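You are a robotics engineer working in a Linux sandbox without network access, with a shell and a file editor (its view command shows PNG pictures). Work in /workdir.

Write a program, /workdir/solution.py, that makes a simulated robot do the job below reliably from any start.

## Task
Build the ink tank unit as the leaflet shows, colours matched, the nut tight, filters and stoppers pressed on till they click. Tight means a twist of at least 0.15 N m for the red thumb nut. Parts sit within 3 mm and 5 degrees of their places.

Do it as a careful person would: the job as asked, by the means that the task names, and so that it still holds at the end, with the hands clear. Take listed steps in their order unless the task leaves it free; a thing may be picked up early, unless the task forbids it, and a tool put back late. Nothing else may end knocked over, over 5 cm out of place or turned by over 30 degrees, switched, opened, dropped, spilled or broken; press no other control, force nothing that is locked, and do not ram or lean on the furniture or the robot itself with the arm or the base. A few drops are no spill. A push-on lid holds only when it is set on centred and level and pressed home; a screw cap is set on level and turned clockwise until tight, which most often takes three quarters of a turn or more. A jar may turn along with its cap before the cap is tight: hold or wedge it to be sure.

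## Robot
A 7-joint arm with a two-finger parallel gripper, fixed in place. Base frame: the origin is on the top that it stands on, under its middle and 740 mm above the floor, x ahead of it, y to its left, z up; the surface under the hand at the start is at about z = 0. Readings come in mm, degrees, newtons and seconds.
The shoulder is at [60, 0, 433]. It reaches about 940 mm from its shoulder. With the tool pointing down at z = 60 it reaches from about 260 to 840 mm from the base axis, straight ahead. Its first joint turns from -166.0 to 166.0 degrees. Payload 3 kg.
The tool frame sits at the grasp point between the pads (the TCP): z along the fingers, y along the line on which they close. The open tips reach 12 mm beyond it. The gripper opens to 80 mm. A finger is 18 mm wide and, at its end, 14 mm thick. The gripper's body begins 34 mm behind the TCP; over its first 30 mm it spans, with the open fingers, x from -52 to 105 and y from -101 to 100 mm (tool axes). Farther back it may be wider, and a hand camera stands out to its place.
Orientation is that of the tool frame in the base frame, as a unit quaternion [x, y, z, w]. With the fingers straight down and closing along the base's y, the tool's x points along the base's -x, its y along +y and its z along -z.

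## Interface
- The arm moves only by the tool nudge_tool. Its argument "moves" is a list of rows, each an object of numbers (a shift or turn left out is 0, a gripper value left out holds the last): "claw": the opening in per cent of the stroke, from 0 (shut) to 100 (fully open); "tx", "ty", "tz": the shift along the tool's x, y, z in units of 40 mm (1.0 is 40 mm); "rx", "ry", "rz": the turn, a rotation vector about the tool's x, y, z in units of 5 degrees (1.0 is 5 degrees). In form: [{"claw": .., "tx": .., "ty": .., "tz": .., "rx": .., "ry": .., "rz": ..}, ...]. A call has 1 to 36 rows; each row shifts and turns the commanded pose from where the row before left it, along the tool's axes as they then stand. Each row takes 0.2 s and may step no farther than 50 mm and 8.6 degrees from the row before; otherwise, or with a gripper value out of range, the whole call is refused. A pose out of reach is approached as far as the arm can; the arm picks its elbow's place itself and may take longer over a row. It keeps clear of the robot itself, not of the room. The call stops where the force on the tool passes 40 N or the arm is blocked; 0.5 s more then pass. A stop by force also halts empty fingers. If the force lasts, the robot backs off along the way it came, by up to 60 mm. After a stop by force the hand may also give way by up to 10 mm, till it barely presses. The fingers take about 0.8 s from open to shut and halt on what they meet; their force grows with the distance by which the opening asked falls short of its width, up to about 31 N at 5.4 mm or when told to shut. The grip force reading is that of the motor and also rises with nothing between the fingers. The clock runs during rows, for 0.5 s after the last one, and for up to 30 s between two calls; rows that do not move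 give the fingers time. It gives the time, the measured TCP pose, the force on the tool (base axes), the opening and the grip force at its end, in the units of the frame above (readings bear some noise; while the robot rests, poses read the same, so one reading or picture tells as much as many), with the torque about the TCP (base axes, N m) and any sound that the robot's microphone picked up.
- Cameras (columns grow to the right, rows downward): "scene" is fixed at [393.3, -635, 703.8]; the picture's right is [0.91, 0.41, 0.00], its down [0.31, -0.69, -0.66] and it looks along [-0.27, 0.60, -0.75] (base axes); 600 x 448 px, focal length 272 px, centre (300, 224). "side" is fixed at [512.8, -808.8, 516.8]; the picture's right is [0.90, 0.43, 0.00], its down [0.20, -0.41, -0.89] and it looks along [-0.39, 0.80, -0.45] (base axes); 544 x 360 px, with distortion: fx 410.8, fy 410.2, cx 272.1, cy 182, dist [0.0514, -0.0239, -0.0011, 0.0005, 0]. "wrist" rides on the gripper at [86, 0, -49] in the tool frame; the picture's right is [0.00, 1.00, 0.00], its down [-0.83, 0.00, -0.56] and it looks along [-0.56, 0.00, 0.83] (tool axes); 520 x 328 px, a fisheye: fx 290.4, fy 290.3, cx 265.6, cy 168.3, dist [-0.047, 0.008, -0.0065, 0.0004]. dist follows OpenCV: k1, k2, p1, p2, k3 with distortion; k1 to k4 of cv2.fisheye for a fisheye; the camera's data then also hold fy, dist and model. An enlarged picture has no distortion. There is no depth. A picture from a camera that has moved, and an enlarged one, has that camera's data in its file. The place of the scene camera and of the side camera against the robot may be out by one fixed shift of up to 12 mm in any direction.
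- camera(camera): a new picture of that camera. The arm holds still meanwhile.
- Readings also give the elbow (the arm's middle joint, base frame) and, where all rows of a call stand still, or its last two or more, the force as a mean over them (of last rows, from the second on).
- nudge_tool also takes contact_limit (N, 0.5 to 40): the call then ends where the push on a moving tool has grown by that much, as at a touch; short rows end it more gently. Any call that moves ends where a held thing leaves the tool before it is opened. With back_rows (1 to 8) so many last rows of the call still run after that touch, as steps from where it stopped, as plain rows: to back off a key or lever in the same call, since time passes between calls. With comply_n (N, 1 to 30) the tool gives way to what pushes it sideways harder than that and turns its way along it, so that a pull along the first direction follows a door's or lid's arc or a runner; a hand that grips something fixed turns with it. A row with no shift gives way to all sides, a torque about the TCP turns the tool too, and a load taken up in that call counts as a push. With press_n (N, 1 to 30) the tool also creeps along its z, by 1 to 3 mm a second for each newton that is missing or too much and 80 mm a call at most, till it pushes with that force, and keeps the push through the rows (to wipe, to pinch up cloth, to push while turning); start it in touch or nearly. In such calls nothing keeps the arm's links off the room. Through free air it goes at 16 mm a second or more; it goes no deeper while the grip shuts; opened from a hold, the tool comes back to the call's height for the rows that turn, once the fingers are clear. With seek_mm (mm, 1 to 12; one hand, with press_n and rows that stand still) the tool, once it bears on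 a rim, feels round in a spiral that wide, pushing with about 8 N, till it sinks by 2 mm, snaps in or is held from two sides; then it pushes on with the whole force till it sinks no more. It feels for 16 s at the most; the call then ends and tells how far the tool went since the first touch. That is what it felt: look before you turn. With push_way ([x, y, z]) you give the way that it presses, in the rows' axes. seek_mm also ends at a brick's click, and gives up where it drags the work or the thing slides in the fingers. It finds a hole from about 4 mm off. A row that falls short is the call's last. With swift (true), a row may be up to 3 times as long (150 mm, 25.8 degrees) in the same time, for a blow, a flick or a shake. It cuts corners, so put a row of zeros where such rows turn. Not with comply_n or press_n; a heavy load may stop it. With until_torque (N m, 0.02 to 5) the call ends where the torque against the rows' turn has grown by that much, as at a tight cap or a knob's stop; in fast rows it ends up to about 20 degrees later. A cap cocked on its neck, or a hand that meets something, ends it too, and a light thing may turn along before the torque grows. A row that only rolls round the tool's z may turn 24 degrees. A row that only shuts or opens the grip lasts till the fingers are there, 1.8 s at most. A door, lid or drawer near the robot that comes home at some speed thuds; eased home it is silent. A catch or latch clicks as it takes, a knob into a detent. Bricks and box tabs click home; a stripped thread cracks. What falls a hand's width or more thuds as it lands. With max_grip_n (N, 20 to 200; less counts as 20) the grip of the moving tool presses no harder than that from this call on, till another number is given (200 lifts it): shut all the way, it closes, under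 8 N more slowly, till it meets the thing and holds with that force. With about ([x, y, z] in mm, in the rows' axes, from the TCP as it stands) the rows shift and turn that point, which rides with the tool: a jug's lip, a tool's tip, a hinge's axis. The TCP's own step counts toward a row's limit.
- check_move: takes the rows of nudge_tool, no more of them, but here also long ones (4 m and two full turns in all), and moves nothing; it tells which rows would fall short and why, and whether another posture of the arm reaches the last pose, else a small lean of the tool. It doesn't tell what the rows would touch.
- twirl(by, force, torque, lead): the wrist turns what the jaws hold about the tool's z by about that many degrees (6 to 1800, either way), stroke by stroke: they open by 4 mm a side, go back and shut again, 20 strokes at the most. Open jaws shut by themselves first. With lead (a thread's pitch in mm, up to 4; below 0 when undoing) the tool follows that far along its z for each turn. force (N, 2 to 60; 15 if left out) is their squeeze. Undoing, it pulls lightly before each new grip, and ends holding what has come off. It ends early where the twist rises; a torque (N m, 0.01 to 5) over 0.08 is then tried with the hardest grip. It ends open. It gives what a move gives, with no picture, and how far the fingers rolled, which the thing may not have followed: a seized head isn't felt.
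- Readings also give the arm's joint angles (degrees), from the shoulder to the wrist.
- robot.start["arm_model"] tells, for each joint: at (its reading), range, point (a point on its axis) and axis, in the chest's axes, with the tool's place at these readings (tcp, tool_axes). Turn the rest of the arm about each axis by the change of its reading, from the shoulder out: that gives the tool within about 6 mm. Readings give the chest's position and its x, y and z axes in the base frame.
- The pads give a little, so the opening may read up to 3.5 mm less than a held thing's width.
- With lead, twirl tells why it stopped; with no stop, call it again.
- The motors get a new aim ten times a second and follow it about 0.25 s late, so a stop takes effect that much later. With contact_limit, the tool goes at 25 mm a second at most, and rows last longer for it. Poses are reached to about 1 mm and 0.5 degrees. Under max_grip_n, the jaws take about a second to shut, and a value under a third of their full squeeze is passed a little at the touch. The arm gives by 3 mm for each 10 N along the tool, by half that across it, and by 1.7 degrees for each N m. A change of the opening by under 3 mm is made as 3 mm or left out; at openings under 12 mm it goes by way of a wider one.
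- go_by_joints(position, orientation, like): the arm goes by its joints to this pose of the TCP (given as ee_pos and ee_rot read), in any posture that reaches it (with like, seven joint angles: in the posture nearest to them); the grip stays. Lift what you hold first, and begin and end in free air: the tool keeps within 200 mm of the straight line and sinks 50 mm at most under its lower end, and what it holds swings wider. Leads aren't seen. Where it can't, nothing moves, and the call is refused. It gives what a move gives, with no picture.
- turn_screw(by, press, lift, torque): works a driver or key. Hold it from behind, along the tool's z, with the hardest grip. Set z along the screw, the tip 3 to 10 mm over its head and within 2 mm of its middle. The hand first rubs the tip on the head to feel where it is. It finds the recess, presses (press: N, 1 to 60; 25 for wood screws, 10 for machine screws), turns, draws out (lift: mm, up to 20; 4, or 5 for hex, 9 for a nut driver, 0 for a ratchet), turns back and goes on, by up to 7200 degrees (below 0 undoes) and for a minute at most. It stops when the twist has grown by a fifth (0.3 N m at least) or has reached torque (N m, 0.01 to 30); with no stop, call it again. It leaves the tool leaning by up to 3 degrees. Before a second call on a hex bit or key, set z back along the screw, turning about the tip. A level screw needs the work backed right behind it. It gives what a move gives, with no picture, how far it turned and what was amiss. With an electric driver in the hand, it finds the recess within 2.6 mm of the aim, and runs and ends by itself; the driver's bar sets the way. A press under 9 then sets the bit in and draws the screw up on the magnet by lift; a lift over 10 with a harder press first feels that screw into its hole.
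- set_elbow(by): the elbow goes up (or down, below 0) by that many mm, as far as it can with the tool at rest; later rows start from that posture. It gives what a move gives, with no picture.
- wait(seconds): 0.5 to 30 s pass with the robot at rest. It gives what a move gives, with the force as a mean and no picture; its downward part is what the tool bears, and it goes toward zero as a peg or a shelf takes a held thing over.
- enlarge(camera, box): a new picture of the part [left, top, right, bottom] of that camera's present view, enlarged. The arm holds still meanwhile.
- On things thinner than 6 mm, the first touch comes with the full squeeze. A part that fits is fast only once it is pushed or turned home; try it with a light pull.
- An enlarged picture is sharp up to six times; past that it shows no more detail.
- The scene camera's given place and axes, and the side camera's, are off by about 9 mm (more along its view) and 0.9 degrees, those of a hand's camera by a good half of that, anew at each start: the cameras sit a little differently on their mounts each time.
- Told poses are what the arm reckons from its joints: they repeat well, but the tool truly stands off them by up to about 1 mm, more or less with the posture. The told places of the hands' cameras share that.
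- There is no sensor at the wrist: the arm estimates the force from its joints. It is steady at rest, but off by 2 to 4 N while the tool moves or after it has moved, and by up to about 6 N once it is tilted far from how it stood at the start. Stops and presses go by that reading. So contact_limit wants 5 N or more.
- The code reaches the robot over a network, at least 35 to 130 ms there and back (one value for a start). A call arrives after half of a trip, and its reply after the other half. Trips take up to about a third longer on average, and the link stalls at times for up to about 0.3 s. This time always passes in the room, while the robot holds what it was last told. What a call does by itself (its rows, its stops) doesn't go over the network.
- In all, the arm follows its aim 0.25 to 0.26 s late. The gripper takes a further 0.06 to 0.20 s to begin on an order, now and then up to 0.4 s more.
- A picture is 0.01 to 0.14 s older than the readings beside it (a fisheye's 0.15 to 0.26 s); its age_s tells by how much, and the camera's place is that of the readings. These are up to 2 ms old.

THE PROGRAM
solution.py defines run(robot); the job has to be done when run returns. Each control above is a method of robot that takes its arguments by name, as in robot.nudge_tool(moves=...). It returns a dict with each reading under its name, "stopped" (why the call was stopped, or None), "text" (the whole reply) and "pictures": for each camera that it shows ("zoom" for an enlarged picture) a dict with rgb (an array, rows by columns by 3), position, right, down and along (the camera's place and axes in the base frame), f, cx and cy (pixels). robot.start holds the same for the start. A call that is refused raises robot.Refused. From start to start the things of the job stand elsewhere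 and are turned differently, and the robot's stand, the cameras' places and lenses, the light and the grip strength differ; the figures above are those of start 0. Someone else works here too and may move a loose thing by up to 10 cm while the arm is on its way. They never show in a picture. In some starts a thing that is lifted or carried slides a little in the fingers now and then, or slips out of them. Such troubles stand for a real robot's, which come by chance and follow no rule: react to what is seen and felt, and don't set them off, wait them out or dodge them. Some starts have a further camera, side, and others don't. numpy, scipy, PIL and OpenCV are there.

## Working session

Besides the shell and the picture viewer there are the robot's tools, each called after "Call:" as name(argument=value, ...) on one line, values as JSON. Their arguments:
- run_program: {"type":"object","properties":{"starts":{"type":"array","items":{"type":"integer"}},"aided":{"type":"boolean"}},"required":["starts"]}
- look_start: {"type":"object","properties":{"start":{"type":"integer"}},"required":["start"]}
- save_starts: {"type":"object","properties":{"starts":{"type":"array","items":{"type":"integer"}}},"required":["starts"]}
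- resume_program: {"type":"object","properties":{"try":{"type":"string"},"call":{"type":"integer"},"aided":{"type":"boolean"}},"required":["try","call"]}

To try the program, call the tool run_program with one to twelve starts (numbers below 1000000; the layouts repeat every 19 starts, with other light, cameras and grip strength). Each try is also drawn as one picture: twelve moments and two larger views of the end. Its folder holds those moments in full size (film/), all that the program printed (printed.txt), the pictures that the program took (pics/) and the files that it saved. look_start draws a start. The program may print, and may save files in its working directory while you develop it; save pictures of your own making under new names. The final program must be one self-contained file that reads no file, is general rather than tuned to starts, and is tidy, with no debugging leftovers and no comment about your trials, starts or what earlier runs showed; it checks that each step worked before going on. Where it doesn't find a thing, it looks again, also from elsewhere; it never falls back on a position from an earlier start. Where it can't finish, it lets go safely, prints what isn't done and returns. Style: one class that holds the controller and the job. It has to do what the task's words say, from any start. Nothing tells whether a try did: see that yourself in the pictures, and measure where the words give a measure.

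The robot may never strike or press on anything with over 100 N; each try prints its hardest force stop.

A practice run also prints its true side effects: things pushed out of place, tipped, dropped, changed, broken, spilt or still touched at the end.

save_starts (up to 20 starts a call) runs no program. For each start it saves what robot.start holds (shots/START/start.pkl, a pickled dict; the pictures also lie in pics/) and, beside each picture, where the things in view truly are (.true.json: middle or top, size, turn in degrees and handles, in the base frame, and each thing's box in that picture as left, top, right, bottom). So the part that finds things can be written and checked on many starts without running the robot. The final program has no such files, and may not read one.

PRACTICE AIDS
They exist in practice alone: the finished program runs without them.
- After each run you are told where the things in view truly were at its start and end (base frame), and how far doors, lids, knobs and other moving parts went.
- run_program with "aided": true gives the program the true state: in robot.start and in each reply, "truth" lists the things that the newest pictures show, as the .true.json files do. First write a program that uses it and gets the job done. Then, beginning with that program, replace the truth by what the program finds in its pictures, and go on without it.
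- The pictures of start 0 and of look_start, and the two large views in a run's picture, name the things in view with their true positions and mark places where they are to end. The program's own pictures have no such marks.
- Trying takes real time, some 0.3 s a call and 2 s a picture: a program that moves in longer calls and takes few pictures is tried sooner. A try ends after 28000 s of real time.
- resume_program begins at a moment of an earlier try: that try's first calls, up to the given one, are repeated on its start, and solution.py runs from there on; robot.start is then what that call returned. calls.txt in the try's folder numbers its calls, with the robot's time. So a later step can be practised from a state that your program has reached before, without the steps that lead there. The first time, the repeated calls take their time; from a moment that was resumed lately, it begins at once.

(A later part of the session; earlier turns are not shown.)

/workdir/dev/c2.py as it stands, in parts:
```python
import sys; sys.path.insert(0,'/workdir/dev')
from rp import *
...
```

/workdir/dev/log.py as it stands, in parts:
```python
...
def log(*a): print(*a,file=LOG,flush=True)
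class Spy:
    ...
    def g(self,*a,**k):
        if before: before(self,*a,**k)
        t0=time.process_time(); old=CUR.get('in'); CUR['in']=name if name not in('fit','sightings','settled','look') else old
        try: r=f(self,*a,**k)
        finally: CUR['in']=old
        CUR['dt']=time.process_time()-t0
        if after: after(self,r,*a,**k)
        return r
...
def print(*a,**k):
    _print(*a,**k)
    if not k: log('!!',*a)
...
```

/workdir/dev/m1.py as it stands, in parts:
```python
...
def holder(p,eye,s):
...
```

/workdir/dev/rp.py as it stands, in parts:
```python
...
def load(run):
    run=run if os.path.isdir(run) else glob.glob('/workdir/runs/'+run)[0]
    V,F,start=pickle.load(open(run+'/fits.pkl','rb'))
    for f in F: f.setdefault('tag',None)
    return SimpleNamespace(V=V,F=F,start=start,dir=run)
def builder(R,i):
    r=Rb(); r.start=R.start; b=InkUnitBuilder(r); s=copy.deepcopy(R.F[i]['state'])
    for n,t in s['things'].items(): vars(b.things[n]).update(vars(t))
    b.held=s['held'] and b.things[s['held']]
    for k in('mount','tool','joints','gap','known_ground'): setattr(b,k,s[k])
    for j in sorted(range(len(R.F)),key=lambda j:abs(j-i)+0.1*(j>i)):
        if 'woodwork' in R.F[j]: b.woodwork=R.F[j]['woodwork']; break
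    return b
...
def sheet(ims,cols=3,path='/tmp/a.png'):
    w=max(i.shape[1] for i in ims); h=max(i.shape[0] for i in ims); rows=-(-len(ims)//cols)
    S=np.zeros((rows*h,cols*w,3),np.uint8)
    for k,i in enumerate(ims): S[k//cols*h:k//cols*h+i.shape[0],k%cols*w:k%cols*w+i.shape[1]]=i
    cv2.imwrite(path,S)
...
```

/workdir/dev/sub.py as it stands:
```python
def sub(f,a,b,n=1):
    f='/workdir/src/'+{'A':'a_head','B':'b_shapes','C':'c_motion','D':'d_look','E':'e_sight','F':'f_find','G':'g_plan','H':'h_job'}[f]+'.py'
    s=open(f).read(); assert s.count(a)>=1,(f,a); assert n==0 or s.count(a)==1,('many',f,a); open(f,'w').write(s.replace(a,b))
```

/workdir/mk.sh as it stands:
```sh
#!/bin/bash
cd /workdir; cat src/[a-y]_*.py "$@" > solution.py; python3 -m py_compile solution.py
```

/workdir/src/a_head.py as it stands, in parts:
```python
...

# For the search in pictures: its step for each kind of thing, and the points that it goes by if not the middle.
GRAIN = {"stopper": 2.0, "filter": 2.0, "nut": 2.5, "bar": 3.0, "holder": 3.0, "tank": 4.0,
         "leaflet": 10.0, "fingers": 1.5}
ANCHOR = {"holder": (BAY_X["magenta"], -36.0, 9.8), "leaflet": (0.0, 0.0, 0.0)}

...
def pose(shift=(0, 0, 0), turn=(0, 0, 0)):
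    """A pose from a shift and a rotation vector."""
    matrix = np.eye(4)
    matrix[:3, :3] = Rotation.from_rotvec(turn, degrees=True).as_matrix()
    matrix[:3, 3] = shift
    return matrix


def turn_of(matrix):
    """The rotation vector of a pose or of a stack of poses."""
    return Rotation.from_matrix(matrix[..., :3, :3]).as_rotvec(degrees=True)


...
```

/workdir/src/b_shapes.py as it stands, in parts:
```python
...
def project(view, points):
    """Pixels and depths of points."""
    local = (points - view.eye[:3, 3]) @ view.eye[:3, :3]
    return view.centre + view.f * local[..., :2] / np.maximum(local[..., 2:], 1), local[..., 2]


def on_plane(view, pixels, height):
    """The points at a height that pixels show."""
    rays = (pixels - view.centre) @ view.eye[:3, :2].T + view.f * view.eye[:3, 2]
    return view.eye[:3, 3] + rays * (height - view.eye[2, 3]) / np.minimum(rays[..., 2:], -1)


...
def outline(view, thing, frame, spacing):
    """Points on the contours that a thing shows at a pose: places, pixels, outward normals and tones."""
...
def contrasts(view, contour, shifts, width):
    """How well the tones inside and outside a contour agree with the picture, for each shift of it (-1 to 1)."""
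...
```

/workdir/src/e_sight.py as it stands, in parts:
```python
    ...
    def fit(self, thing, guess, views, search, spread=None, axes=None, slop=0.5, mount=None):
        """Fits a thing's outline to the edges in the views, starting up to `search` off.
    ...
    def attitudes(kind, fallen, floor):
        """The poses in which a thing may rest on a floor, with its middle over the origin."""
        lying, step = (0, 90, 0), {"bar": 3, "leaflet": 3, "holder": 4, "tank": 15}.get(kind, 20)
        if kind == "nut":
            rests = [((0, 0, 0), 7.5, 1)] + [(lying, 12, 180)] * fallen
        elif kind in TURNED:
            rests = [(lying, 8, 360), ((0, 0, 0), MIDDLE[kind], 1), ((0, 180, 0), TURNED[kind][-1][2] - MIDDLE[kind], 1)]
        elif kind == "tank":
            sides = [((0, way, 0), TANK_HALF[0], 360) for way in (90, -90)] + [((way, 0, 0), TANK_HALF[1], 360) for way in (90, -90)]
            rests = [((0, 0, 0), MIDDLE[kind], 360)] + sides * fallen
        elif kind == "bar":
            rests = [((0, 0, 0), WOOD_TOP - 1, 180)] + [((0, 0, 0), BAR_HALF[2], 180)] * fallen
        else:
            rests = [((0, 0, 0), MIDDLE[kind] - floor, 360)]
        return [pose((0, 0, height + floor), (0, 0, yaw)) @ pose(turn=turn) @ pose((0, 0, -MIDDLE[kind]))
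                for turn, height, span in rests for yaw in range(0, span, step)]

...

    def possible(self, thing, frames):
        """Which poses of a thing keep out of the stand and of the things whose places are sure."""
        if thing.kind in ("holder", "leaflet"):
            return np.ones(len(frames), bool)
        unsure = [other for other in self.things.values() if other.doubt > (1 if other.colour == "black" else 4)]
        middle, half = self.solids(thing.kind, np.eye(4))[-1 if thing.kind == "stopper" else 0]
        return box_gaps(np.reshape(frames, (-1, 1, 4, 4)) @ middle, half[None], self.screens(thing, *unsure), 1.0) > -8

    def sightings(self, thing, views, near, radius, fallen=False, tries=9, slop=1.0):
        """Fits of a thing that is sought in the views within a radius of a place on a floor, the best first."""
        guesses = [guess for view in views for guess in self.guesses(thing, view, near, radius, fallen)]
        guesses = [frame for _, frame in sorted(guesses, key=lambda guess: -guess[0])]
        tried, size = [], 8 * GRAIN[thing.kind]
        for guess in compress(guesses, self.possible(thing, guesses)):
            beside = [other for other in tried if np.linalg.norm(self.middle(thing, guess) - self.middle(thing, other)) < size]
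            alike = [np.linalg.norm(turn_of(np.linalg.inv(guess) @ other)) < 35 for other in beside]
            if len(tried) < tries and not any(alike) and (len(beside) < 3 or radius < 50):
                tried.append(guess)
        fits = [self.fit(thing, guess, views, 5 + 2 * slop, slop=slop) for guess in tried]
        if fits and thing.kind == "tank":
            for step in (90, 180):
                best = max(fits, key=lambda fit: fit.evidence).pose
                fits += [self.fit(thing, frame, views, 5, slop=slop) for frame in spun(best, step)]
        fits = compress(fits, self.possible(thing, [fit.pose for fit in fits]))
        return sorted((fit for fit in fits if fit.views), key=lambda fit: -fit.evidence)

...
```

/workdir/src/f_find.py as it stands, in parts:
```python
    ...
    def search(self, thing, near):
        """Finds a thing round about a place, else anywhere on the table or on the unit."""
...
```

View /tmp/a.png

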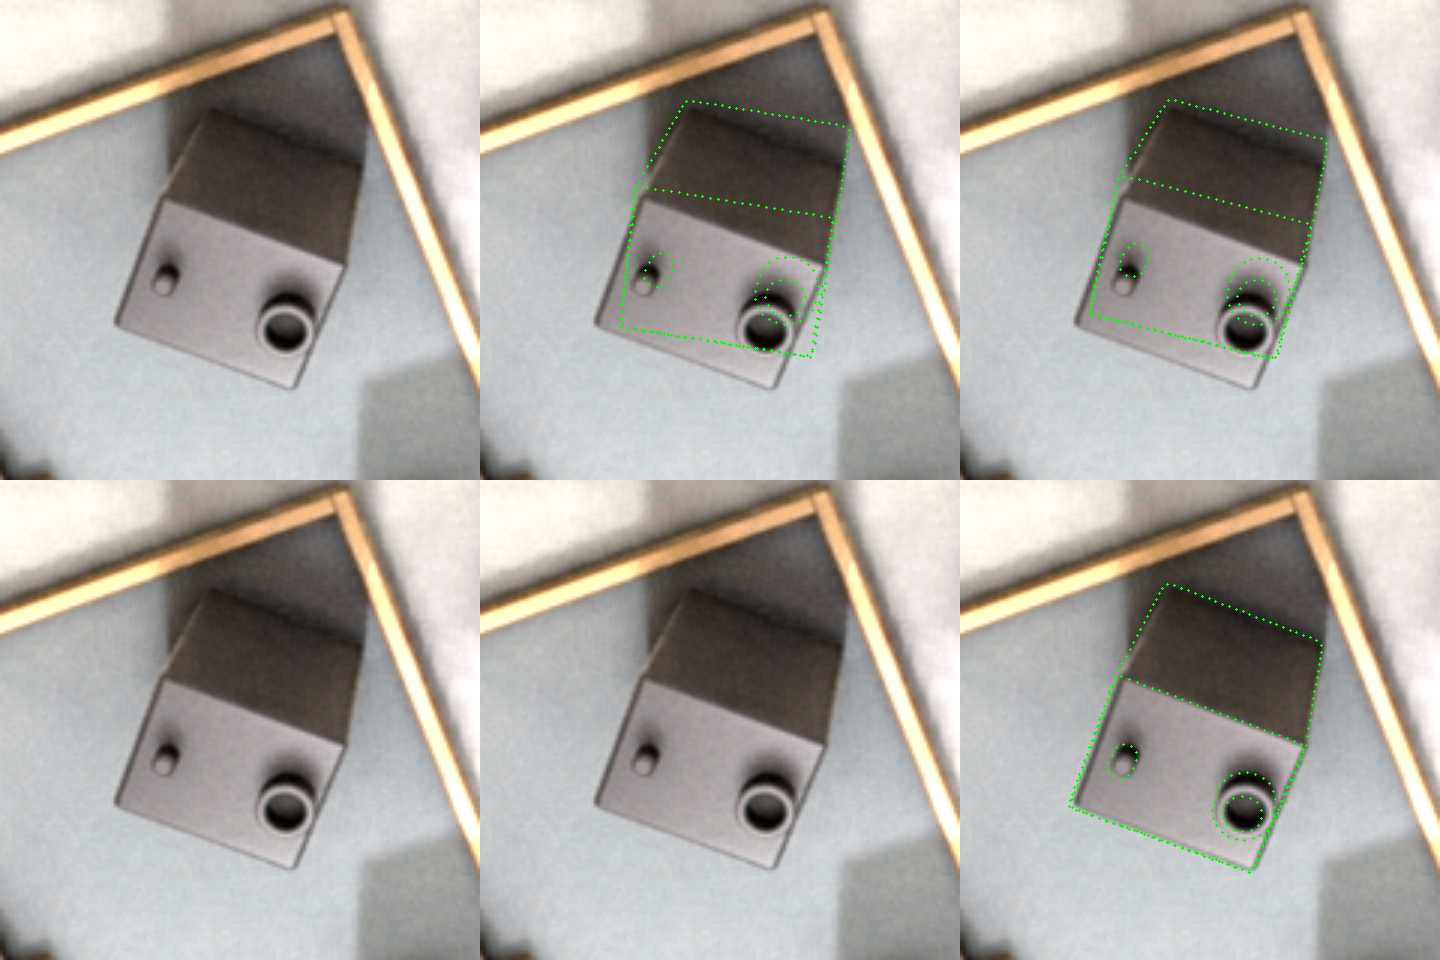

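```bash
cd /workdir && cat > /tmp/ed.py <<'E'
import sys; sys.path.insert(0,'/workdir/dev')
from sub import sub
sub('E','''        lying, step = (0, 90, 0), {"bar": 3, "leaflet": 3, "holder": 4, "tank": 15}.get(kind, 20)
''','''        lying, step = (0, 90, 0), YAW_STEP.get(kind, 20)
''')
sub('A','''ANCHOR = {''','''YAW_STEP = {"bar": 3, "leaflet": 3, "holder": 4, "tank": 15}
ANCHOR = {''')
sub('A','''its step for each kind of thing, and''','''its steps for each kind of thing, and''')
sub('E','''    def possible(self''','''    def polished(self, thing, view, guess):
        """A guess, turned and shifted a little on its floor to where it agrees best with the view."""
        middle, grain = self.middle(thing, guess), GRAIN[thing.kind]
        pixel, depth = project(view, middle)
        step = grain / 2 * view.f / depth
        shifts = step * np.array(list(product(range(-6, 7), repeat=2)))
        frames = [pose(middle, (0, 0, yaw)) @ pose(-middle) @ guess for yaw in np.linspace(-1, 1, 5) * YAW_STEP.get(thing.kind, 20)]
        agreement = np.array([contrasts(view, outline(view, thing, frame, grain), shifts, max(1.2, step)) for frame in frames])
        turn, shift = np.unravel_index(agreement.argmax(), agreement.shape)
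        return pose(on_plane(view, pixel + shifts[shift], middle[2]) - middle) @ frames[turn]

    def possible(self''')
sub('E','''        guesses = [guess for view in views for guess in self.guesses(thing, view, near, radius, fallen)]
        guesses = [frame for _, frame in sorted(guesses, key=lambda guess: -guess[0])]
        tried, size = [], 8 * GRAIN[thing.kind]
        for guess in compress(guesses, self.possible(thing, guesses)):
''','''        guesses = [(*guess, view) for view in views for guess in self.guesses(thing, view, near, radius, fallen)]
        guesses.sort(key=lambda guess: -guess[0])
        tried, fits, size = [], [], 8 * GRAIN[thing.kind]
        for _, guess, view in compress(guesses, self.possible(thing, [guess[1] for guess in guesses])):
''')
sub('E','''                tried.append(guess)
        fits = [self.fit(thing, guess, views, 5 + 2 * slop, slop=slop) for guess in tried]
''','''                tried.append(guess)
                fits.append(self.fit(thing, self.polished(thing, view, guess), views, 5 + 2 * slop, slop=slop))
''')
E
python3 /tmp/ed.py; cat > /tmp/s3.py <<'E'
import sys,time,re; sys.path.insert(0,'/workdir/dev')
from rp import *
run=sys.argv[1]; tags=sys.argv[2].split(',')
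R=load(run); L={int(m.group(1)):l for l in open(R.dir+'/log.txt') for m in [re.match(r'\s*sight(\d+) ',l)] if m}
for i,f in enumerate(R.F):
    if f['fn']!='sightings' or f['tag'] not in tags: continue
    if len(sys.argv)>3 and sys.argv[3] not in f['name']: continue
    b=builder(R,i); t=b.things[f['name']]
    V=[view(R,b,k) for k in f['views']]
    a=list(f['args']); a[0]=np.array([*a[0][:2],0.]) if a[0][2]<60 else a[0]
    kw=dict(f['kw']); 
    if f['tag']=='survey': kw['tries']=15 if t.colour=='black' else 9
    t0=time.time(); F=b.sightings(t,V,*a,**kw)
    old=re.search(r"\['(.*?)'",L[i]); err=re.search(r'err \[(.*?)\]',L[i])
    e=''
    if F and err and f['pose'] is not None: e=np.array([float(x) for x in err.group(1).split()])+b.middle(t,F[0].pose)-b.middle(t,f['pose'])
    print(run,i,t.name,'old',old and old.group(1),'new',['%.2f/%.1f'%(x.share,x.evidence) for x in F[:3]],e,'dturn %.0f'%np.linalg.norm(turn_of(np.linalg.inv(F[0].pose)@f['pose'])) if F and f['pose'] is not None and t.kind=='tank' else '','%.1fs'%(time.time()-t0))
E
(for r in 017_start4 018_start0 ; do python3 /tmp/s3.py $r survey,get_bearings; done) > /tmp/o1 2>&1 &
(for r in 018_start1 018_start2 018_start3; do python3 /tmp/s3.py $r survey,get_bearings; done) > /tmp/o2 2>&1; wait; cat /tmp/o1 /tmp/o2
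```

```text
017_start4 0 holder old 0.84/10.7 new ['0.85/10.9', '0.25/-3.4', '0.16/-5.4'] [-2.9 -1.1 -0.4]  5.9s
017_start4 1 leaflet old 0.89/5.3 new ['0.89/5.3', '0.19/-2.2', '0.19/-2.2']   5.9s
017_start4 7 cyan tank old 0.79/6.3 new ['0.78/6.3', '0.78/6.3', '0.78/6.3'] [-0.3 -0.6 -1.7] dturn 0 1.9s
017_start4 8 magenta tank old 0.75/5.2 new ['0.75/5.2', '0.75/5.2', '0.75/5.2'] [ 0.3 -1.4 -2.5] dturn 0 1.7s
017_start4 9 yellow tank old 0.85/6.2 new ['0.85/6.2', '0.85/6.2', '0.85/6.2'] [-0.7 -0.6 -1.9] dturn 0 1.8s
017_start4 10 black tank old 0.82/5.7 new ['0.82/5.8', '0.82/5.8', '0.82/5.7'] [-1.  -1.  -2.4] dturn 0 11.9s
017_start4 11 thumb nut old 0.88/5.2 new ['0.87/5.1'] [-0.6 -0.8 -3.1]  0.2s
017_start4 12 cyan filter old 0.75/3.4 new ['0.74/3.3', '0.38/-0.2', '0.36/-0.4'] [ 0.2 -1.6 -2.3]  0.9s
017_start4 13 magenta filter old 0.76/3.3 new ['0.77/3.3', '0.39/-0.1', '0.38/-0.1'] [-0.1 -1.  -3.4]  0.9s
017_start4 14 yellow filter old 0.65/2.3 new ['0.67/2.5', '0.38/-0.3', '0.36/-0.4'] [-0.3 -1.3 -2.1]  1.0s
017_start4 15 black filter old 0.75/3.2 new ['0.74/3.1', '0.44/0.3', '0.43/0.3'] [ 0.1 -1.2 -3.5]  5.9s
017_start4 16 cyan stopper old 0.72/2.1 new ['0.71/2.1', '0.70/2.1', '0.67/2.0'] [-0.2 -4.   0.4]  0.6s
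017_start4 17 magenta stopper old 0.85/3.3 new ['0.84/3.2', '0.55/1.0', '0.53/0.9'] [-0.5 -1.1 -1.8]  0.7s
017_start4 18 yellow stopper old 0.72/3.2 new ['0.72/3.2', '0.58/1.7', '0.55/1.4'] [ 0.1 -1.4 -1.9]  1.0s
017_start4 19 black stopper old 0.72/3.4 new ['0.72/3.4', '0.49/0.9', '0.47/0.7'] [-0.2 -1.5 -2.2]  5.1s
017_start4 20 clamp bar old 0.88/7.3 new ['0.88/7.3', '0.76/5.6', '0.48/1.5'] [ 0.7 -0.2 -1.8]  5.9s
018_start0 0 holder old 0.79/9.7 new ['0.82/10.4', '0.26/-2.9', '0.27/-3.1'] [-2.   0.   0.3]  4.3s
018_start0 1 leaflet old 0.79/5.3 new ['0.79/5.3', '0.23/-2.3', '0.14/-3.8']   4.6s
018_start0 7 cyan tank old 0.82/7.4 new ['0.82/7.4', '0.82/7.4', '0.82/7.4'] [ 0.5  0.2 -2.4] dturn 0 1.6s
018_start0 8 magenta tank old 0.81/5.0 new ['0.81/4.9', '0.81/4.9', '0.80/4.8'] [-1.   0.5 -3.5] dturn 0 1.3s
018_start0 9 yellow tank old 0.84/7.8 new ['0.84/7.8', '0.84/7.8', '0.84/7.8'] [ 0.5 -0.1 -2.2] dturn 0 2.1s
018_start0 10 black tank old 0.74/5.1 new ['0.74/5.1', '0.74/5.1', '0.74/5.1'] [ 0.6  0.7 -1.6] dturn 0 10.4s
018_start0 11 thumb nut old 0.81/3.9 new ['0.81/3.9'] [ 0.5  0.6 -1.7]  0.2s
018_start0 12 cyan filter old 0.70/2.3 new ['0.71/2.4', '0.38/-0.1', '0.38/-0.2'] [ 0.2  0.6 -0.4]  0.7s
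018_start0 13 magenta filter old 0.80/3.4 new ['0.81/3.5', '0.43/0.2', '0.39/-0.0'] [ 0.3  1.2 -1.1]  0.7s
018_start0 14 yellow filter old 0.71/2.9 new ['0.72/2.9', '0.43/0.2', '0.36/-0.3'] [ 0.5  0.7 -1.9]  0.6s
018_start0 15 black filter old 0.81/3.8 new ['0.81/3.8', '0.56/1.3', '0.49/0.8'] [ 0.   1.1 -1.5]  4.9s
018_start0 16 cyan stopper old 0.56/0.7 new ['0.55/0.8', '0.56/0.7', '0.50/0.5'] [-0.8  2.   2.8]  0.3s
018_start0 17 magenta stopper old 0.76/1.9 new ['0.73/1.7', '0.65/1.2', '0.63/1.1'] [0.5 0.3 2.5]  0.4s
018_start0 18 yellow stopper old 0.65/1.4 new ['0.66/1.4', '0.62/1.0', '0.59/0.9'] [-0.3 -0.4  1.5]  0.5s
018_start0 19 black stopper old 0.83/3.2 new ['0.84/3.2', '0.72/2.2', '0.62/1.5'] [0.9 0.8 0. ]  4.2s
018_start0 20 clamp bar old 0.95/10.9 new ['0.95/10.9', '0.95/10.9', '0.81/7.9'] [ 0.4  0.1 -1.5]  5.0s
018_start1 0 holder old 0.85/11.3 new ['0.87/11.7', '0.14/-6.1', '0.12/-6.7'] [-2.2  3.3 -0.4]  4.3s
018_start1 1 leaflet old 0.90/4.8 new ['0.90/4.8', '0.20/-2.1', '0.16/-3.4']   5.2s
018_start1 7 cyan tank old 0.77/6.2 new ['0.77/6.2', '0.77/6.2', '0.77/6.2'] [-0.8  0.2 -2.2] dturn 0 1.7s
018_start1 8 magenta tank old 0.77/5.8 new ['0.76/5.6', '0.75/5.5', '0.75/5.5'] [ 0.4 -0.4 -4.6] dturn 0 2.1s
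018_start1 9 yellow tank old 0.86/8.6 new ['0.86/8.6', '0.86/8.6', '0.86/8.6'] [-1.1  0.1 -2.3] dturn 0 2.3s
018_start1 10 black tank old 0.83/6.3 new ['0.83/6.4', '0.83/6.4', '0.83/6.4'] [-1.1  0.1 -1.6] dturn 0 11.4s
018_start1 11 thumb nut old 0.89/6.2 new ['0.89/6.2'] [-0.1  0.4 -3.1]  0.3s
018_start1 12 cyan filter old 0.67/3.4 new ['0.68/3.5', '0.67/3.3', '0.38/-0.2'] [ 0.2  0.2 -3. ]  0.9s
018_start1 13 magenta filter old 0.71/2.8 new ['0.71/2.9', '0.47/0.6', '0.38/-0.1'] [-0.3  1.2 -4.1]  1.0s
018_start1 14 yellow filter old 0.64/2.7 new ['0.64/2.7', '0.41/0.1', '0.39/-0.1'] [-0.   0.7 -2.9]  1.6s
018_start1 15 black filter old 0.75/3.9 new ['0.76/4.1', '0.62/1.0', '0.57/1.0'] [-0.5  0.6 -3.4]  7.1s
018_start1 16 cyan stopper old 0.72/2.4 new ['0.73/2.4', '0.47/0.5', '0.47/0.5'] [-0.5  0.3 -1.6]  0.7s
018_start1 17 magenta stopper old 0.78/2.8 new ['0.80/3.0', '0.62/1.6', '0.58/1.3'] [-0.2  0.6 -1.6]  0.8s
018_start1 18 yellow stopper old 0.66/2.8 new ['0.70/3.0', '0.59/1.8', '0.53/1.3'] [ 0.2  0.3 -1.7]  1.1s
018_start1 19 black stopper old 0.80/3.1 new ['0.82/3.1', '0.53/0.9', '0.56/0.8'] [-0.1  0.2 -1.7]  5.4s
018_start1 20 clamp bar old 0.93/9.3 new ['0.93/9.3', '0.61/3.2', '0.47/1.2'] [-1.1  0.1 -1.7]  6.0s
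018_start2 0 holder old 0.16/-5.3 new ['0.33/-1.3', '0.17/-5.2', '0.08/-7.8'] [ 237.  -110.7   -0.4]  1.1s
018_start2 1 holder old 0.77/9.0 new ['0.81/10.0', '0.23/-3.3', '0.18/-5.1'] [ 2.1 -0.1 -0.3]  4.5s
018_start2 2 leaflet old 0.86/5.0 new ['0.86/5.0', '0.08/-2.0', '0.21/-2.5']   3.8s
018_start2 8 cyan tank old 0.82/8.0 new ['0.82/7.9', '0.82/7.9', '0.82/7.9'] [-0.5 -1.4 -2.6] dturn 0 1.7s
018_start2 9 magenta tank old 0.76/4.4 new ['0.76/4.3', '0.75/4.3', '0.75/4.3'] [-0.4 -0.8 -0.5] dturn 0 1.3s
018_start2 10 yellow tank old 0.82/6.7 new ['0.82/6.6', '0.81/6.6', '0.81/6.6'] [ 0.6 -1.5 -1.7] dturn 0 2.0s
018_start2 11 black tank old 0.50/1.3 new ['0.74/3.9', '0.74/3.9', '0.74/3.9'] [ 0.6 -0.7 -1.4] dturn 138 9.7s
018_start2 12 thumb nut old 0.87/4.1 new ['0.88/4.1'] [-0.4  0.6 -1.5]  0.2s
018_start2 13 cyan filter old 0.69/2.6 new ['0.72/2.9', '0.37/-0.3', '0.32/-0.7'] [-1.   0.7 -2.4]  0.6s
018_start2 14 magenta filter old 0.73/3.3 new ['0.71/3.1', '0.37/-0.3', '0.35/-0.4'] [-0.4  0.4 -0.3]  0.5s
018_start2 15 yellow filter old 0.67/2.4 new ['0.68/2.5', '0.38/-0.2', '0.35/-0.4'] [-0.1 -0.5 -1. ]  0.8s
018_start2 16 black filter old 0.76/3.3 new ['0.76/3.3', '0.43/0.2', '0.41/0.1'] [-0.8  0.1 -2.3]  4.7s
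018_start2 17 cyan stopper old 0.67/2.0 new ['0.66/2.0', '0.56/1.1', '0.52/0.8'] [-0.8  0.8 -0.5]  0.4s
018_start2 18 magenta stopper old 0.69/1.5 new ['0.64/1.3', '0.53/0.6', '0.52/0.6'] [-0.1  0.2  1.5]  0.4s
018_start2 19 yellow stopper old 0.72/2.3 new ['0.71/2.2', '0.63/1.6', '0.59/1.3'] [-0.9  0.7 -0.7]  0.7s
018_start2 20 black stopper old 0.51/0.6 new ['0.57/1.0', '0.55/0.6', '0.38/-0.2'] [125.9 416.8  -1.7]  3.8s
018_start2 21 clamp bar old 0.93/10.4 new ['0.93/10.4', '0.93/10.4', '0.84/8.3'] [ 0.2 -1.7 -1.2]  4.7s
018_start3 0 holder old 0.85/11.2 new ['0.86/11.6', '0.22/-4.1', '0.19/-4.9'] [-1.   0.4 -0.1]  6.0s
018_start3 1 leaflet old 0.82/5.6 new ['0.82/5.6', '0.14/-3.4', '0.18/-3.4']   4.5s
018_start3 7 cyan tank old 0.84/8.7 new ['0.84/8.7', '0.84/8.7', '0.84/8.7'] [-0.2 -0.4 -2.2] dturn 0 1.6s
018_start3 8 magenta tank old 0.82/6.5 new ['0.82/6.5', '0.82/6.5', '0.82/6.5'] [-0.2 -0.4 -2.7] dturn 0 1.1s
018_start3 9 yellow tank old 0.84/7.9 new ['0.84/7.9', '0.84/7.9', '0.84/7.9'] [-0.2 -0.6 -2.5] dturn 0 1.5s
018_start3 10 black tank old 0.76/5.4 new ['0.77/5.5', '0.76/5.4', '0.76/5.4'] [-0.9 -0.  -0.5] dturn 1 8.2s
018_start3 11 thumb nut old 0.86/4.0 new ['0.87/4.1'] [-0.3  0.6 -2.2]  0.1s
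018_start3 12 cyan filter old 0.68/2.5 new ['0.68/2.6', '0.37/-0.1', '0.39/-0.1'] [-0.   0.7 -1.6]  0.4s
018_start3 13 magenta filter old 0.72/3.0 new ['0.72/2.9', '0.41/0.1', '0.36/-0.3'] [-1.2  0.8 -1.5]  0.5s
018_start3 14 yellow filter old 0.74/2.7 new ['0.74/2.8', '0.35/-0.3', '0.33/-0.4'] [-0.6  1.  -0.8]  0.5s
018_start3 15 black filter old 0.76/3.3 new ['0.79/3.5', '0.48/0.7', '0.42/0.1'] [ 0.5  0.6 -1.7]  4.3s
018_start3 16 cyan stopper old 0.77/2.7 new ['0.71/2.4', '0.58/1.3', '0.58/1.3'] [ 0.3  1.1 -0.8]  0.3s
018_start3 17 magenta stopper old 0.81/3.1 new ['0.80/3.0', '0.67/1.8', '0.51/0.8'] [ 0.1  0.7 -1.7]  0.3s
018_start3 18 yellow stopper old 0.56/0.9 new ['0.58/0.9', '0.59/0.9', '0.55/0.7'] [-0.5  1.5  1.8]  0.3s
018_start3 19 black stopper old 0.77/2.8 new ['0.78/2.8', '0.78/2.8', '0.55/1.0'] [ 0.4  1.3 -1.3]  3.3s
018_start3 20 clamp bar old 0.95/10.7 new ['0.95/10.7', '0.95/10.7', '0.48/1.3'] [-0.4 -0.5 -1.9]  4.3s
```

```bash
cd /workdir && cat > /tmp/s2.py <<'E'
import sys,time; sys.path.insert(0,'/workdir/dev')
from rp import *
R=load('018_start2'); f=R.F[20]; b=builder(R,20)
t=b.things['black stopper']
V=[view(R,b,k) for k in f['views']]
G=[(g[0],i,g[1]) for i,v in enumerate(V) for g in b.guesses(t,v,b.holder.pose[:3,3],750,False)]
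G.sort(key=lambda g:-g[0])
ok=b.possible(t,[g[2] for g in G])
n=0; c=np.array([174,-173,14.])
for (s,i,P),o in zip(G,ok):
    if o:
        n+=1
        if n<12 or np.linalg.norm(b.middle(t,P)-c)<15: print(n,'%.2f'%s,i,b.middle(t,P),P[:3,2])
ims=[]
def crop(v,P):
    im=np.ascontiguousarray(v.rgb[...,::-1]).copy()
    im=np.clip(im.astype(float)*2.5,0,255).astype(np.uint8)
    im=np.pad(im,((40,40),(40,40),(0,0)))
    cc=project(v,c)[0].astype(int)
    im=cv2.resize(im[cc[1]:cc[1]+80,cc[0]:cc[0]+80],None,fx=5,fy=5)
    if P is not None:
        o=outline(v,t,P,1)
        for p in o.pixels: cv2.circle(im,tuple(((p-cc+40+0.5)*5).astype(int).tolist()),1,(0,255,0),-1)
    return im
F=b.sightings(t,V,np.array([174,-173,0.]),15)
print([(x.share,x.evidence,x.views) for x in F])
for k in (4,5,6): ims+=[crop(V[k],None),crop(V[k],F[0].pose)]
sheet(ims,4)
E
python3 /tmp/s2.py
```

```text
1 0.81 2 [380.  244.4  14.1] [0. 0. 1.]
2 0.80 2 [379.  245.1  11.6] [ 0.  0. -1.]
3 0.79 2 [378.8 245.2  11.1] [ 0.8 -0.6  0. ]
4 0.78 2 [378.8 245.2  11.1] [-0.8  0.6  0. ]
5 0.76 2 [375.9 244.2  11.1] [0.5 0.9 0. ]
6 0.76 2 [378.8 245.2  11.1] [-0.5  0.9  0. ]
7 0.75 2 [207.2 351.7  11.1] [-1.  0.  0.]
8 0.75 2 [376.6 246.1  11.1] [-0.9 -0.3  0. ]
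9 0.75 2 [375.9 244.2  11.1] [ 0.2 -1.   0. ]
10 0.75 2 [378.8 245.2  11.1] [-1.  0.  0.]
11 0.74 2 [378.  243.3  11.1] [ 0.5 -0.9  0. ]
60 0.66 4 [ 173.4 -172.5   11.1] [-0.9  0.3  0. ]
82 0.65 4 [ 175.2 -172.5   11.1] [ 0.2 -1.   0. ]
86 0.65 4 [ 175.2 -170.6   11.1] [-0.2 -1.   0. ]
107 0.63 4 [ 175.2 -172.5   11.1] [ 0.5 -0.9  0. ]
136 0.61 4 [ 173.4 -172.5   11.1] [ 0.8 -0.6  0. ]
154 0.61 4 [ 173.4 -172.5   11.1] [-0.8  0.6  0. ]
160 0.60 4 [ 175.2 -170.6   11.1] [-0.5 -0.9  0. ]
193 0.59 4 [ 171.7 -170.5   11.6] [ 0.  0. -1.]
196 0.59 4 [ 173.4 -172.5   11.1] [-1.  0.  0.]
201 0.59 4 [ 177.1 -168.7   11.1] [0.2 1.  0. ]
209 0.58 6 [ 173.3 -170.5   11.1] [-1.  0.  0.]
232 0.57 4 [ 175.2 -174.5   11.1] [0.5 0.9 0. ]
236 0.57 4 [ 178.9 -166.8   11.1] [ 0.9 -0.3  0. ]
239 0.57 6 [ 173.3 -170.5   11.1] [-0.2  1.   0. ]
246 0.56 6 [ 171.6 -171.4   11.1] [ 0.5 -0.9  0. ]
253 0.56 6 [ 171.6 -171.4   11.1] [-0.2 -1.   0. ]
290 0.55 6 [ 173.3 -170.5   11.1] [-0.9  0.3  0. ]
311 0.54 6 [ 173.3 -170.5   11.1] [-0.9 -0.3  0. ]
321 0.54 6 [ 173.3 -170.5   11.1] [0.2 1.  0. ]
325 0.54 6 [ 171.6 -171.4   11.1] [-0.5  0.9  0. ]
337 0.53 6 [ 171.6 -171.4   11.1] [ 0.2 -1.   0. ]
339 0.53 6 [ 171.6 -171.4   11.1] [0.5 0.9 0. ]
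340 0.53 6 [ 170.8 -172.5   14.1] [0. 0. 1.]
359 0.52 6 [ 171.6 -171.4   11.1] [0.8 0.6 0. ]
475 0.47 5 [ 174.9 -173.5   11.6] [ 0.  0. -1.]
521 0.45 5 [ 174.1 -175.1   11.1] [-1.  0.  0.]
522 0.45 5 [ 176.5 -173.9   11.1] [-0.8  0.6  0. ]
527 0.44 5 [ 174.8 -173.3   11.1] [-0.9  0.3  0. ]
534 0.44 5 [ 177.5 -175.1   14.1] [0. 0. 1.]
546 0.44 5 [ 174.8 -173.3   11.1] [-0.5  0.9  0. ]
574 0.43 5 [ 175.9 -175.7   11.1] [-0.5 -0.9  0. ]
605 0.43 5 [ 175.4 -171.5   11.1] [-0.2  1.   0. ]
615 0.42 5 [ 177.6 -176.3   11.1] [ 0.2 -1.   0. ]
669 0.41 5 [ 178.3 -174.5   11.1] [-0.9 -0.3  0. ]
691 0.41 5 [ 177.2 -172.1   11.1] [0.5 0.9 0. ]
713 0.40 5 [ 178.3 -174.5   11.1] [-0.8 -0.6  0. ]
[(np.float64(0.5784574133096826), np.float64(1.249201893167778), 2), (np.float64(0.5513286766149437), np.float64(1.1524848655100643), 3), (np.float64(0.5358237765178945), np.float64(0.8906560646546265), 2), (np.float64(0.47707221347007583), np.float64(0.5395054942905306), 2), (np.float64(0.44177475506865893), np.float64(0.3235858613456197), 3), (np.float64(0.42748157264272746), np.float64(0.1863890941182054), 2), (np.float64(0.4157141315098762), np.float64(0.123733195242022), 3), (np.float64(0.3457707758100283), np.float64(-0.37177683029415926), 2), (np.float64(0.32530781445180806), np.float64(-0.5833646179705259), 3)]
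```

View /tmp/a.png

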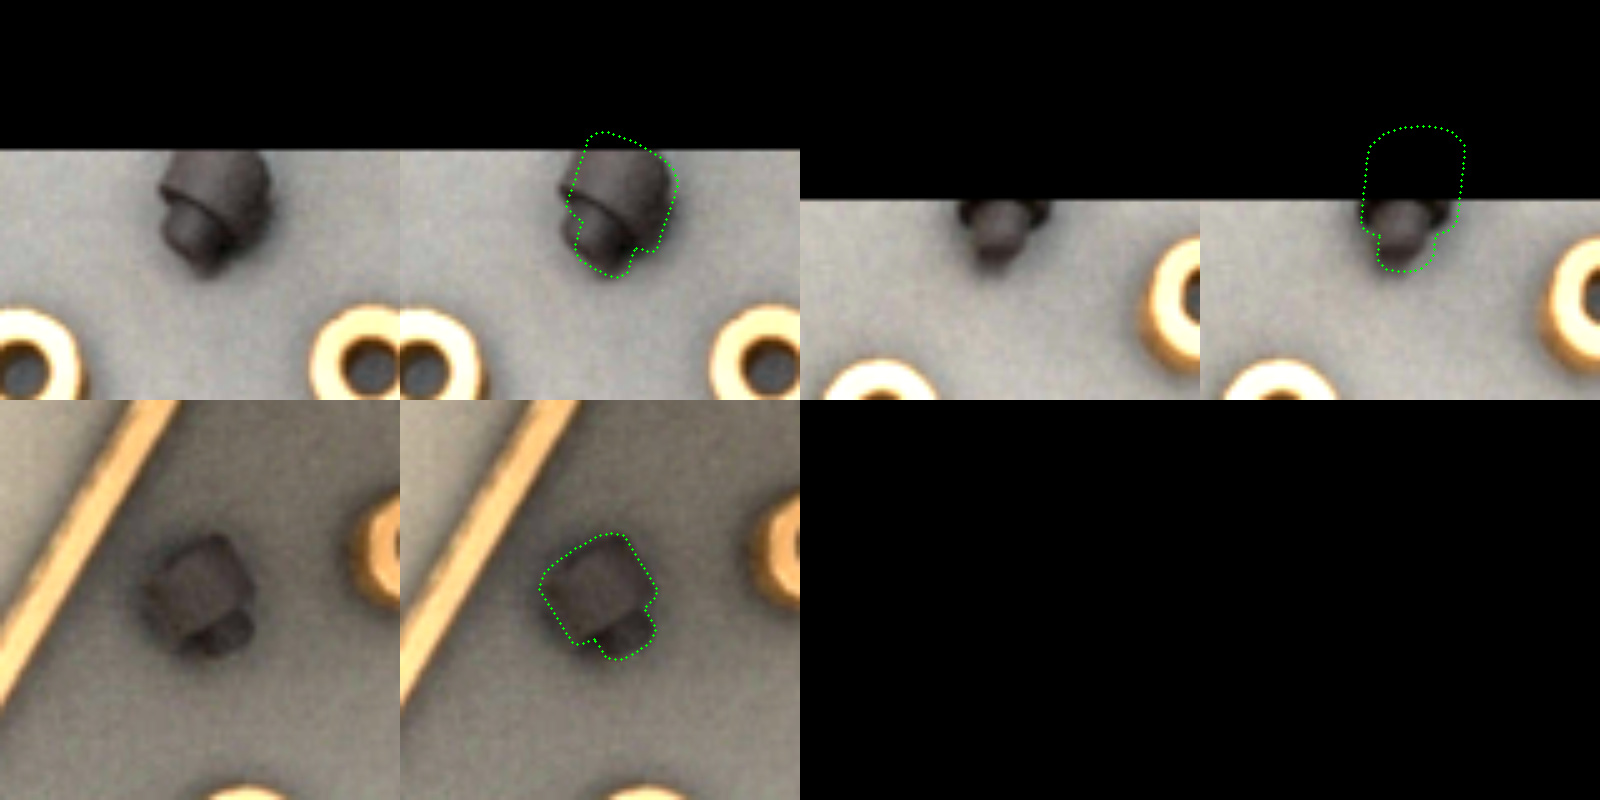

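```bash
cd /workdir && ./mk.sh dev/log.py && cat > dev/g.sh <<'E'
#!/bin/bash
# short digest of run logs
for d in /workdir/runs/$1*; do echo "#### $(basename $d)"; grep -E "!!|NO ROUTE|NO FACE|REFUSED|laid|^end|search|passed its|blocked|thud" $d/log.txt | grep -v "sight.* search" | cut -c1-${2:-170}; done
E
chmod +x dev/g.sh
```

```text
(no output)
```

Call:
run_program(starts=[0,2,3,5], aided=true)

```text
start 0: the program ran to its end; ended at 1648 s after 850 calls; force stops 0; side effects: none; picture: runs/024_start0/film.png
truly, at the start (base frame, mm): ink tank holder middle [266.0, 50.0, 53.0], turned -90.0 degrees; cyan ink tank middle [269.0, 240.0, 48.0], turned -90.0 degrees; magenta ink tank middle [359.0, 147.0, 42.0], turned -34.0 degrees; yellow ink tank middle [195.0, 240.0, 48.0], turned -90.0 degrees; black ink tank middle [365.0, 27.0, 42.0], turned -120.0 degrees; clamp bar middle [286.0, 360.0, 19.0], turned 0.0 degrees; cyan stopper middle [122.0, -309.0, 8.0], turned 23.0 degrees; cyan air filter middle [396.0, -314.0, 14.0], turned -83.0 degrees; magenta stopper middle [41.0, -248.0, 8.0], turned -74.0 degrees; magenta air filter middle [331.0, -328.0, 14.0], turned -118.0 degrees; yellow stopper middle [103.0, -172.0, 8.0], turned 0.0 degrees; yellow air filter middle [356.0, -160.0, 14.0], turned -18.0 degrees; black stopper middle [218.0, -410.0, 8.0], turned 26.0 degrees; black air filter middle [416.0, -236.0, 14.0], turned -157.0 degrees; red thumb nut middle [333.0, -306.0, 14.0], turned 105.0 degrees; ink unit leaflet middle [586.0, 50.0, 133.0], turned -90.0 degrees
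truly, at the end (base frame, mm): ink tank holder middle [267.0, 47.0, 53.0], turned -90.0 degrees; cyan ink tank middle [267.0, 126.0, 51.0], turned -90.0 degrees; magenta ink tank middle [267.0, 80.0, 51.0], turned -90.0 degrees; yellow ink tank middle [267.0, 15.0, 51.0], turned -91.0 degrees; black ink tank middle [266.0, -31.0, 51.0], turned -90.0 degrees; clamp bar middle [266.0, 48.0, 90.0], turned 90.0 degrees; cyan stopper middle [251.0, 126.0, 96.0], turned 56.0 degrees; cyan air filter middle [283.0, 125.0, 97.0], turned 14.0 degrees; magenta stopper middle [251.0, 80.0, 96.0], turned 121.0 degrees; magenta air filter middle [283.0, 79.0, 97.0], turned -2.0 degrees; yellow stopper middle [107.0, -277.0, 8.0], turned 180.0 degrees; yellow air filter middle [283.0, 15.0, 97.0], turned 1.0 degrees; black stopper middle [250.0, -31.0, 96.0], turned 7.0 degrees; black air filter middle [282.0, -31.0, 97.0], turned 13.0 degrees; red thumb nut middle [267.0, 47.0, 102.0], turned -110.0 degrees; ink fittings tray middle [306.0, -240.0, 8.0], turned -90.0 degrees
Trouble with the cyan stopper: the cyan stopper is no longer where it was.
Not done: yellow stopper.

start 2: the program ran to its end; ended at 1994 s after 1261 calls; force stops 0; side effects: none; picture: runs/024_start2/film.png
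truly, at the start (base frame, mm): ink tank holder middle [266.0, 50.0, 53.0], turned -90.0 degrees; cyan ink tank middle [269.0, 240.0, 48.0], turned -90.0 degrees; magenta ink tank middle [405.0, 140.0, 42.0], turned 98.0 degrees; yellow ink tank middle [195.0, 240.0, 48.0], turned -90.0 degrees; black ink tank middle [416.0, 239.0, 48.0], turned -43.0 degrees; clamp bar middle [286.0, 360.0, 19.0], turned 0.0 degrees; cyan stopper middle [214.0, -397.0, 8.0], turned -165.0 degrees; cyan air filter middle [364.0, -244.0, 15.0], turned -136.0 degrees; magenta stopper middle [21.0, -161.0, 8.0], turned 16.0 degrees; magenta air filter middle [285.0, -231.0, 15.0], turned 62.0 degrees; yellow stopper middle [229.0, -326.0, 14.0], turned -11.0 degrees; yellow air filter middle [361.0, 17.0, 9.0], turned 10.0 degrees; black stopper middle [174.0, -173.0, 14.0], turned -16.0 degrees; black air filter middle [419.0, -232.0, 15.0], turned 64.0 degrees; red thumb nut middle [363.0, -299.0, 14.0], turned 19.0 degrees; ink fittings tray middle [303.0, -235.0, 8.0], turned -89.0 degrees
truly, at the end (base frame, mm): ink tank holder middle [266.0, 49.0, 53.0], turned -90.0 degrees; cyan ink tank middle [266.0, 128.0, 51.0], turned -90.0 degrees; magenta ink tank middle [267.0, 82.0, 51.0], turned -90.0 degrees; yellow ink tank middle [267.0, 17.0, 51.0], turned -90.0 degrees; black ink tank middle [267.0, -28.0, 51.0], turned -90.0 degrees; clamp bar middle [267.0, 49.0, 90.0], turned -90.0 degrees; cyan stopper middle [250.0, 127.0, 96.0], turned 12.0 degrees; cyan air filter middle [282.0, 128.0, 98.0], turned -12.0 degrees; magenta stopper middle [251.0, 82.0, 96.0], turned -30.0 degrees; magenta air filter middle [283.0, 82.0, 98.0], turned 20.0 degrees; yellow stopper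 middle [124.0, -18.0, 8.0], turned 108.0 degrees; yellow air filter middle [283.0, 17.0, 98.0], turned -22.0 degrees; black stopper middle [251.0, -29.0, 96.0], turned 11.0 degrees; black air filter middle [283.0, -28.0, 98.0], turned 11.0 degrees; red thumb nut middle [266.0, 49.0, 102.0], turned -80.0 degrees; ink unit leaflet middle [586.0, 50.0, 133.0], turned -90.0 degrees
Trouble with the magenta stopper: I find no clear way for the arm.
Trouble with the yellow stopper: I don't see the yellow stopper on its seat.
Trouble with the yellow stopper: I don't find the yellow stopper.
Trouble with the yellow stopper: I don't find the yellow stopper.
Trouble with the yellow stopper: I don't find the yellow stopper.
Trouble with the yellow stopper: I don't find the yellow stopper.
Trouble with the yellow stopper: I don't find the yellow stopper.
Trouble with the yellow stopper: I find no way to take the yellow stopper.
Not done: yellow stopper.

start 3: the program ran to its end; ended at 1341 s after 770 calls; force stops 0; side effects: none; picture: runs/024_start3/film.png
truly, at the start (base frame, mm): ink tank holder middle [266.0, 150.0, 53.0], turned -90.0 degrees; cyan ink tank middle [257.0, 394.0, 48.0], turned 86.0 degrees; magenta ink tank middle [379.0, 354.0, 48.0], turned 139.0 degrees; yellow ink tank middle [195.0, 340.0, 48.0], turned -90.0 degrees; black ink tank middle [408.0, 104.0, 42.0], turned 63.0 degrees; clamp bar middle [286.0, 460.0, 19.0], turned 0.0 degrees; cyan stopper middle [182.0, -311.0, 8.0], turned -151.0 degrees; cyan air filter middle [430.0, -82.0, 14.0], turned -161.0 degrees; magenta stopper middle [181.0, -251.0, 14.0], turned -16.0 degrees; magenta air filter middle [388.0, -103.0, 14.0], turned -41.0 degrees; yellow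 stopper middle [90.0, -270.0, 8.0], turned -132.0 degrees; yellow air filter middle [388.0, -16.0, 14.0], turned 155.0 degrees; black stopper middle [246.0, -226.0, 14.0], turned -14.0 degrees; black air filter middle [306.0, -270.0, 14.0], turned -124.0 degrees; red thumb nut middle [379.0, -177.0, 14.0], turned 168.0 degrees; ink unit leaflet middle [586.0, 150.0, 133.0], turned -90.0 degrees
truly, at the end (base frame, mm): ink tank holder middle [266.0, 149.0, 53.0], turned -90.0 degrees; cyan ink tank middle [265.0, 227.0, 51.0], turned -89.0 degrees; magenta ink tank middle [266.0, 181.0, 51.0], turned -90.0 degrees; yellow ink tank middle [266.0, 117.0, 52.0], turned -90.0 degrees; black ink tank middle [266.0, 71.0, 52.0], turned -90.0 degrees; clamp bar middle [266.0, 150.0, 90.0], turned 90.0 degrees; cyan stopper middle [249.0, 227.0, 96.0], turned 138.0 degrees; cyan air filter middle [281.0, 227.0, 98.0], turned 12.0 degrees; magenta stopper middle [250.0, 181.0, 96.0], turned -35.0 degrees; magenta air filter middle [282.0, 181.0, 98.0], turned 22.0 degrees; yellow stopper middle [250.0, 117.0, 96.0], turned 54.0 degrees; yellow air filter middle [282.0, 117.0, 98.0], turned -9.0 degrees; black stopper middle [250.0, 71.0, 96.0], turned 14.0 degrees; black air filter middle [282.0, 71.0, 98.0], turned 70.0 degrees; red thumb nut middle [266.0, 149.0, 102.0], turned 103.0 degrees; ink unit leaflet middle [586.0, 150.0, 133.0], turned -90.0 degrees
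Trouble with the black filter: something was in the way of the fingers at the black filter.
Trouble with the black filter: something was in the way of the fingers at the black filter.
Trouble with the black filter: the fingers didn't get a good hold of the black filter.
Trouble with the cyan stopper: the fingers didn't get a good hold of the cyan stopper.
Trouble with the magenta stopper: something was in the way of the fingers at the magenta stopper.
The ink tank unit is built.

start 5: the program ran to its end; ended at 1217 s after 694 calls; force stops 0; side effects: none; picture: runs/024_start5/film.png
truly, at the start (base frame, mm): ink tank holder middle [506.0, 201.0, 53.0], turned -135.0 degrees; cyan ink tank middle [540.0, 513.0, 42.0], turned -38.0 degrees; magenta ink tank middle [747.0, 228.0, 48.0], turned -135.0 degrees; yellow ink tank middle [638.0, 430.0, 48.0], turned 12.0 degrees; black ink tank middle [621.0, 121.0, 42.0], turned -66.0 degrees; clamp bar middle [740.0, 406.0, 19.0], turned -45.0 degrees; cyan stopper middle [281.0, 41.0, 14.0], turned 148.0 degrees; cyan air filter middle [334.0, -143.0, 15.0], turned -40.0 degrees; magenta stopper middle [173.0, -98.0, 8.0], turned -143.0 degrees; magenta air filter middle [308.0, -32.0, 15.0], turned 78.0 degrees; yellow stopper middle [216.0, -12.0, 14.0], turned 157.0 degrees; yellow air filter middle [551.0, 98.0, 9.0], turned 28.0 degrees; black stopper middle [213.0, 160.0, 8.0], turned -98.0 degrees; black air filter middle [431.0, -97.0, 15.0], turned 86.0 degrees; red thumb nut middle [386.0, -48.0, 14.0], turned -10.0 degrees
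truly, at the end (base frame, mm): ink tank holder middle [505.0, 200.0, 53.0], turned -135.0 degrees; cyan ink tank middle [560.0, 254.0, 51.0], turned -135.0 degrees; magenta ink tank middle [527.0, 222.0, 51.0], turned -135.0 degrees; yellow ink tank middle [483.0, 177.0, 51.0], turned -135.0 degrees; black ink tank middle [450.0, 144.0, 51.0], turned -135.0 degrees; clamp bar middle [505.0, 200.0, 90.0], turned -135.0 degrees; cyan stopper middle [548.0, 266.0, 96.0], turned 148.0 degrees; cyan air filter middle [571.0, 243.0, 97.0], turned -55.0 degrees; magenta stopper middle [173.0, -98.0, 8.0], turned -143.0 degrees; magenta air filter middle [539.0, 211.0, 97.0], turned -39.0 degrees; yellow stopper middle [471.0, 188.0, 96.0], turned 166.0 degrees; yellow air filter middle [494.0, 166.0, 97.0], turned -68.0 degrees; black stopper middle [439.0, 156.0, 96.0], turned -55.0 degrees; black air filter middle [461.0, 133.0, 97.0], turned -34.0 degrees; red thumb nut middle [505.0, 200.0, 102.0], turned 53.0 degrees; ink fittings tray middle [330.0, -32.0, 8.0], turned -135.0 degrees
Trouble with the magenta filter: something was in the way of the fingers at the magenta filter.
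Trouble with the magenta filter: something was in the way of the fingers at the magenta filter.
Trouble with the magenta stopper: I find no way to take the magenta stopper.
Trouble with the magenta stopper: I find no way to take the magenta stopper.
Trouble with the magenta stopper: I find no way to take the magenta stopper.
Trouble with the magenta stopper: I find no way to take the magenta stopper.
Trouble with the magenta stopper: I find no way to take the magenta stopper.
Trouble with the magenta stopper: I find no way to take the magenta stopper.
Trouble with the magenta stopper: I find no way to take the magenta stopper.
Trouble with the magenta stopper: I find no way to take the magenta stopper.
Not done: magenta stopper.
```

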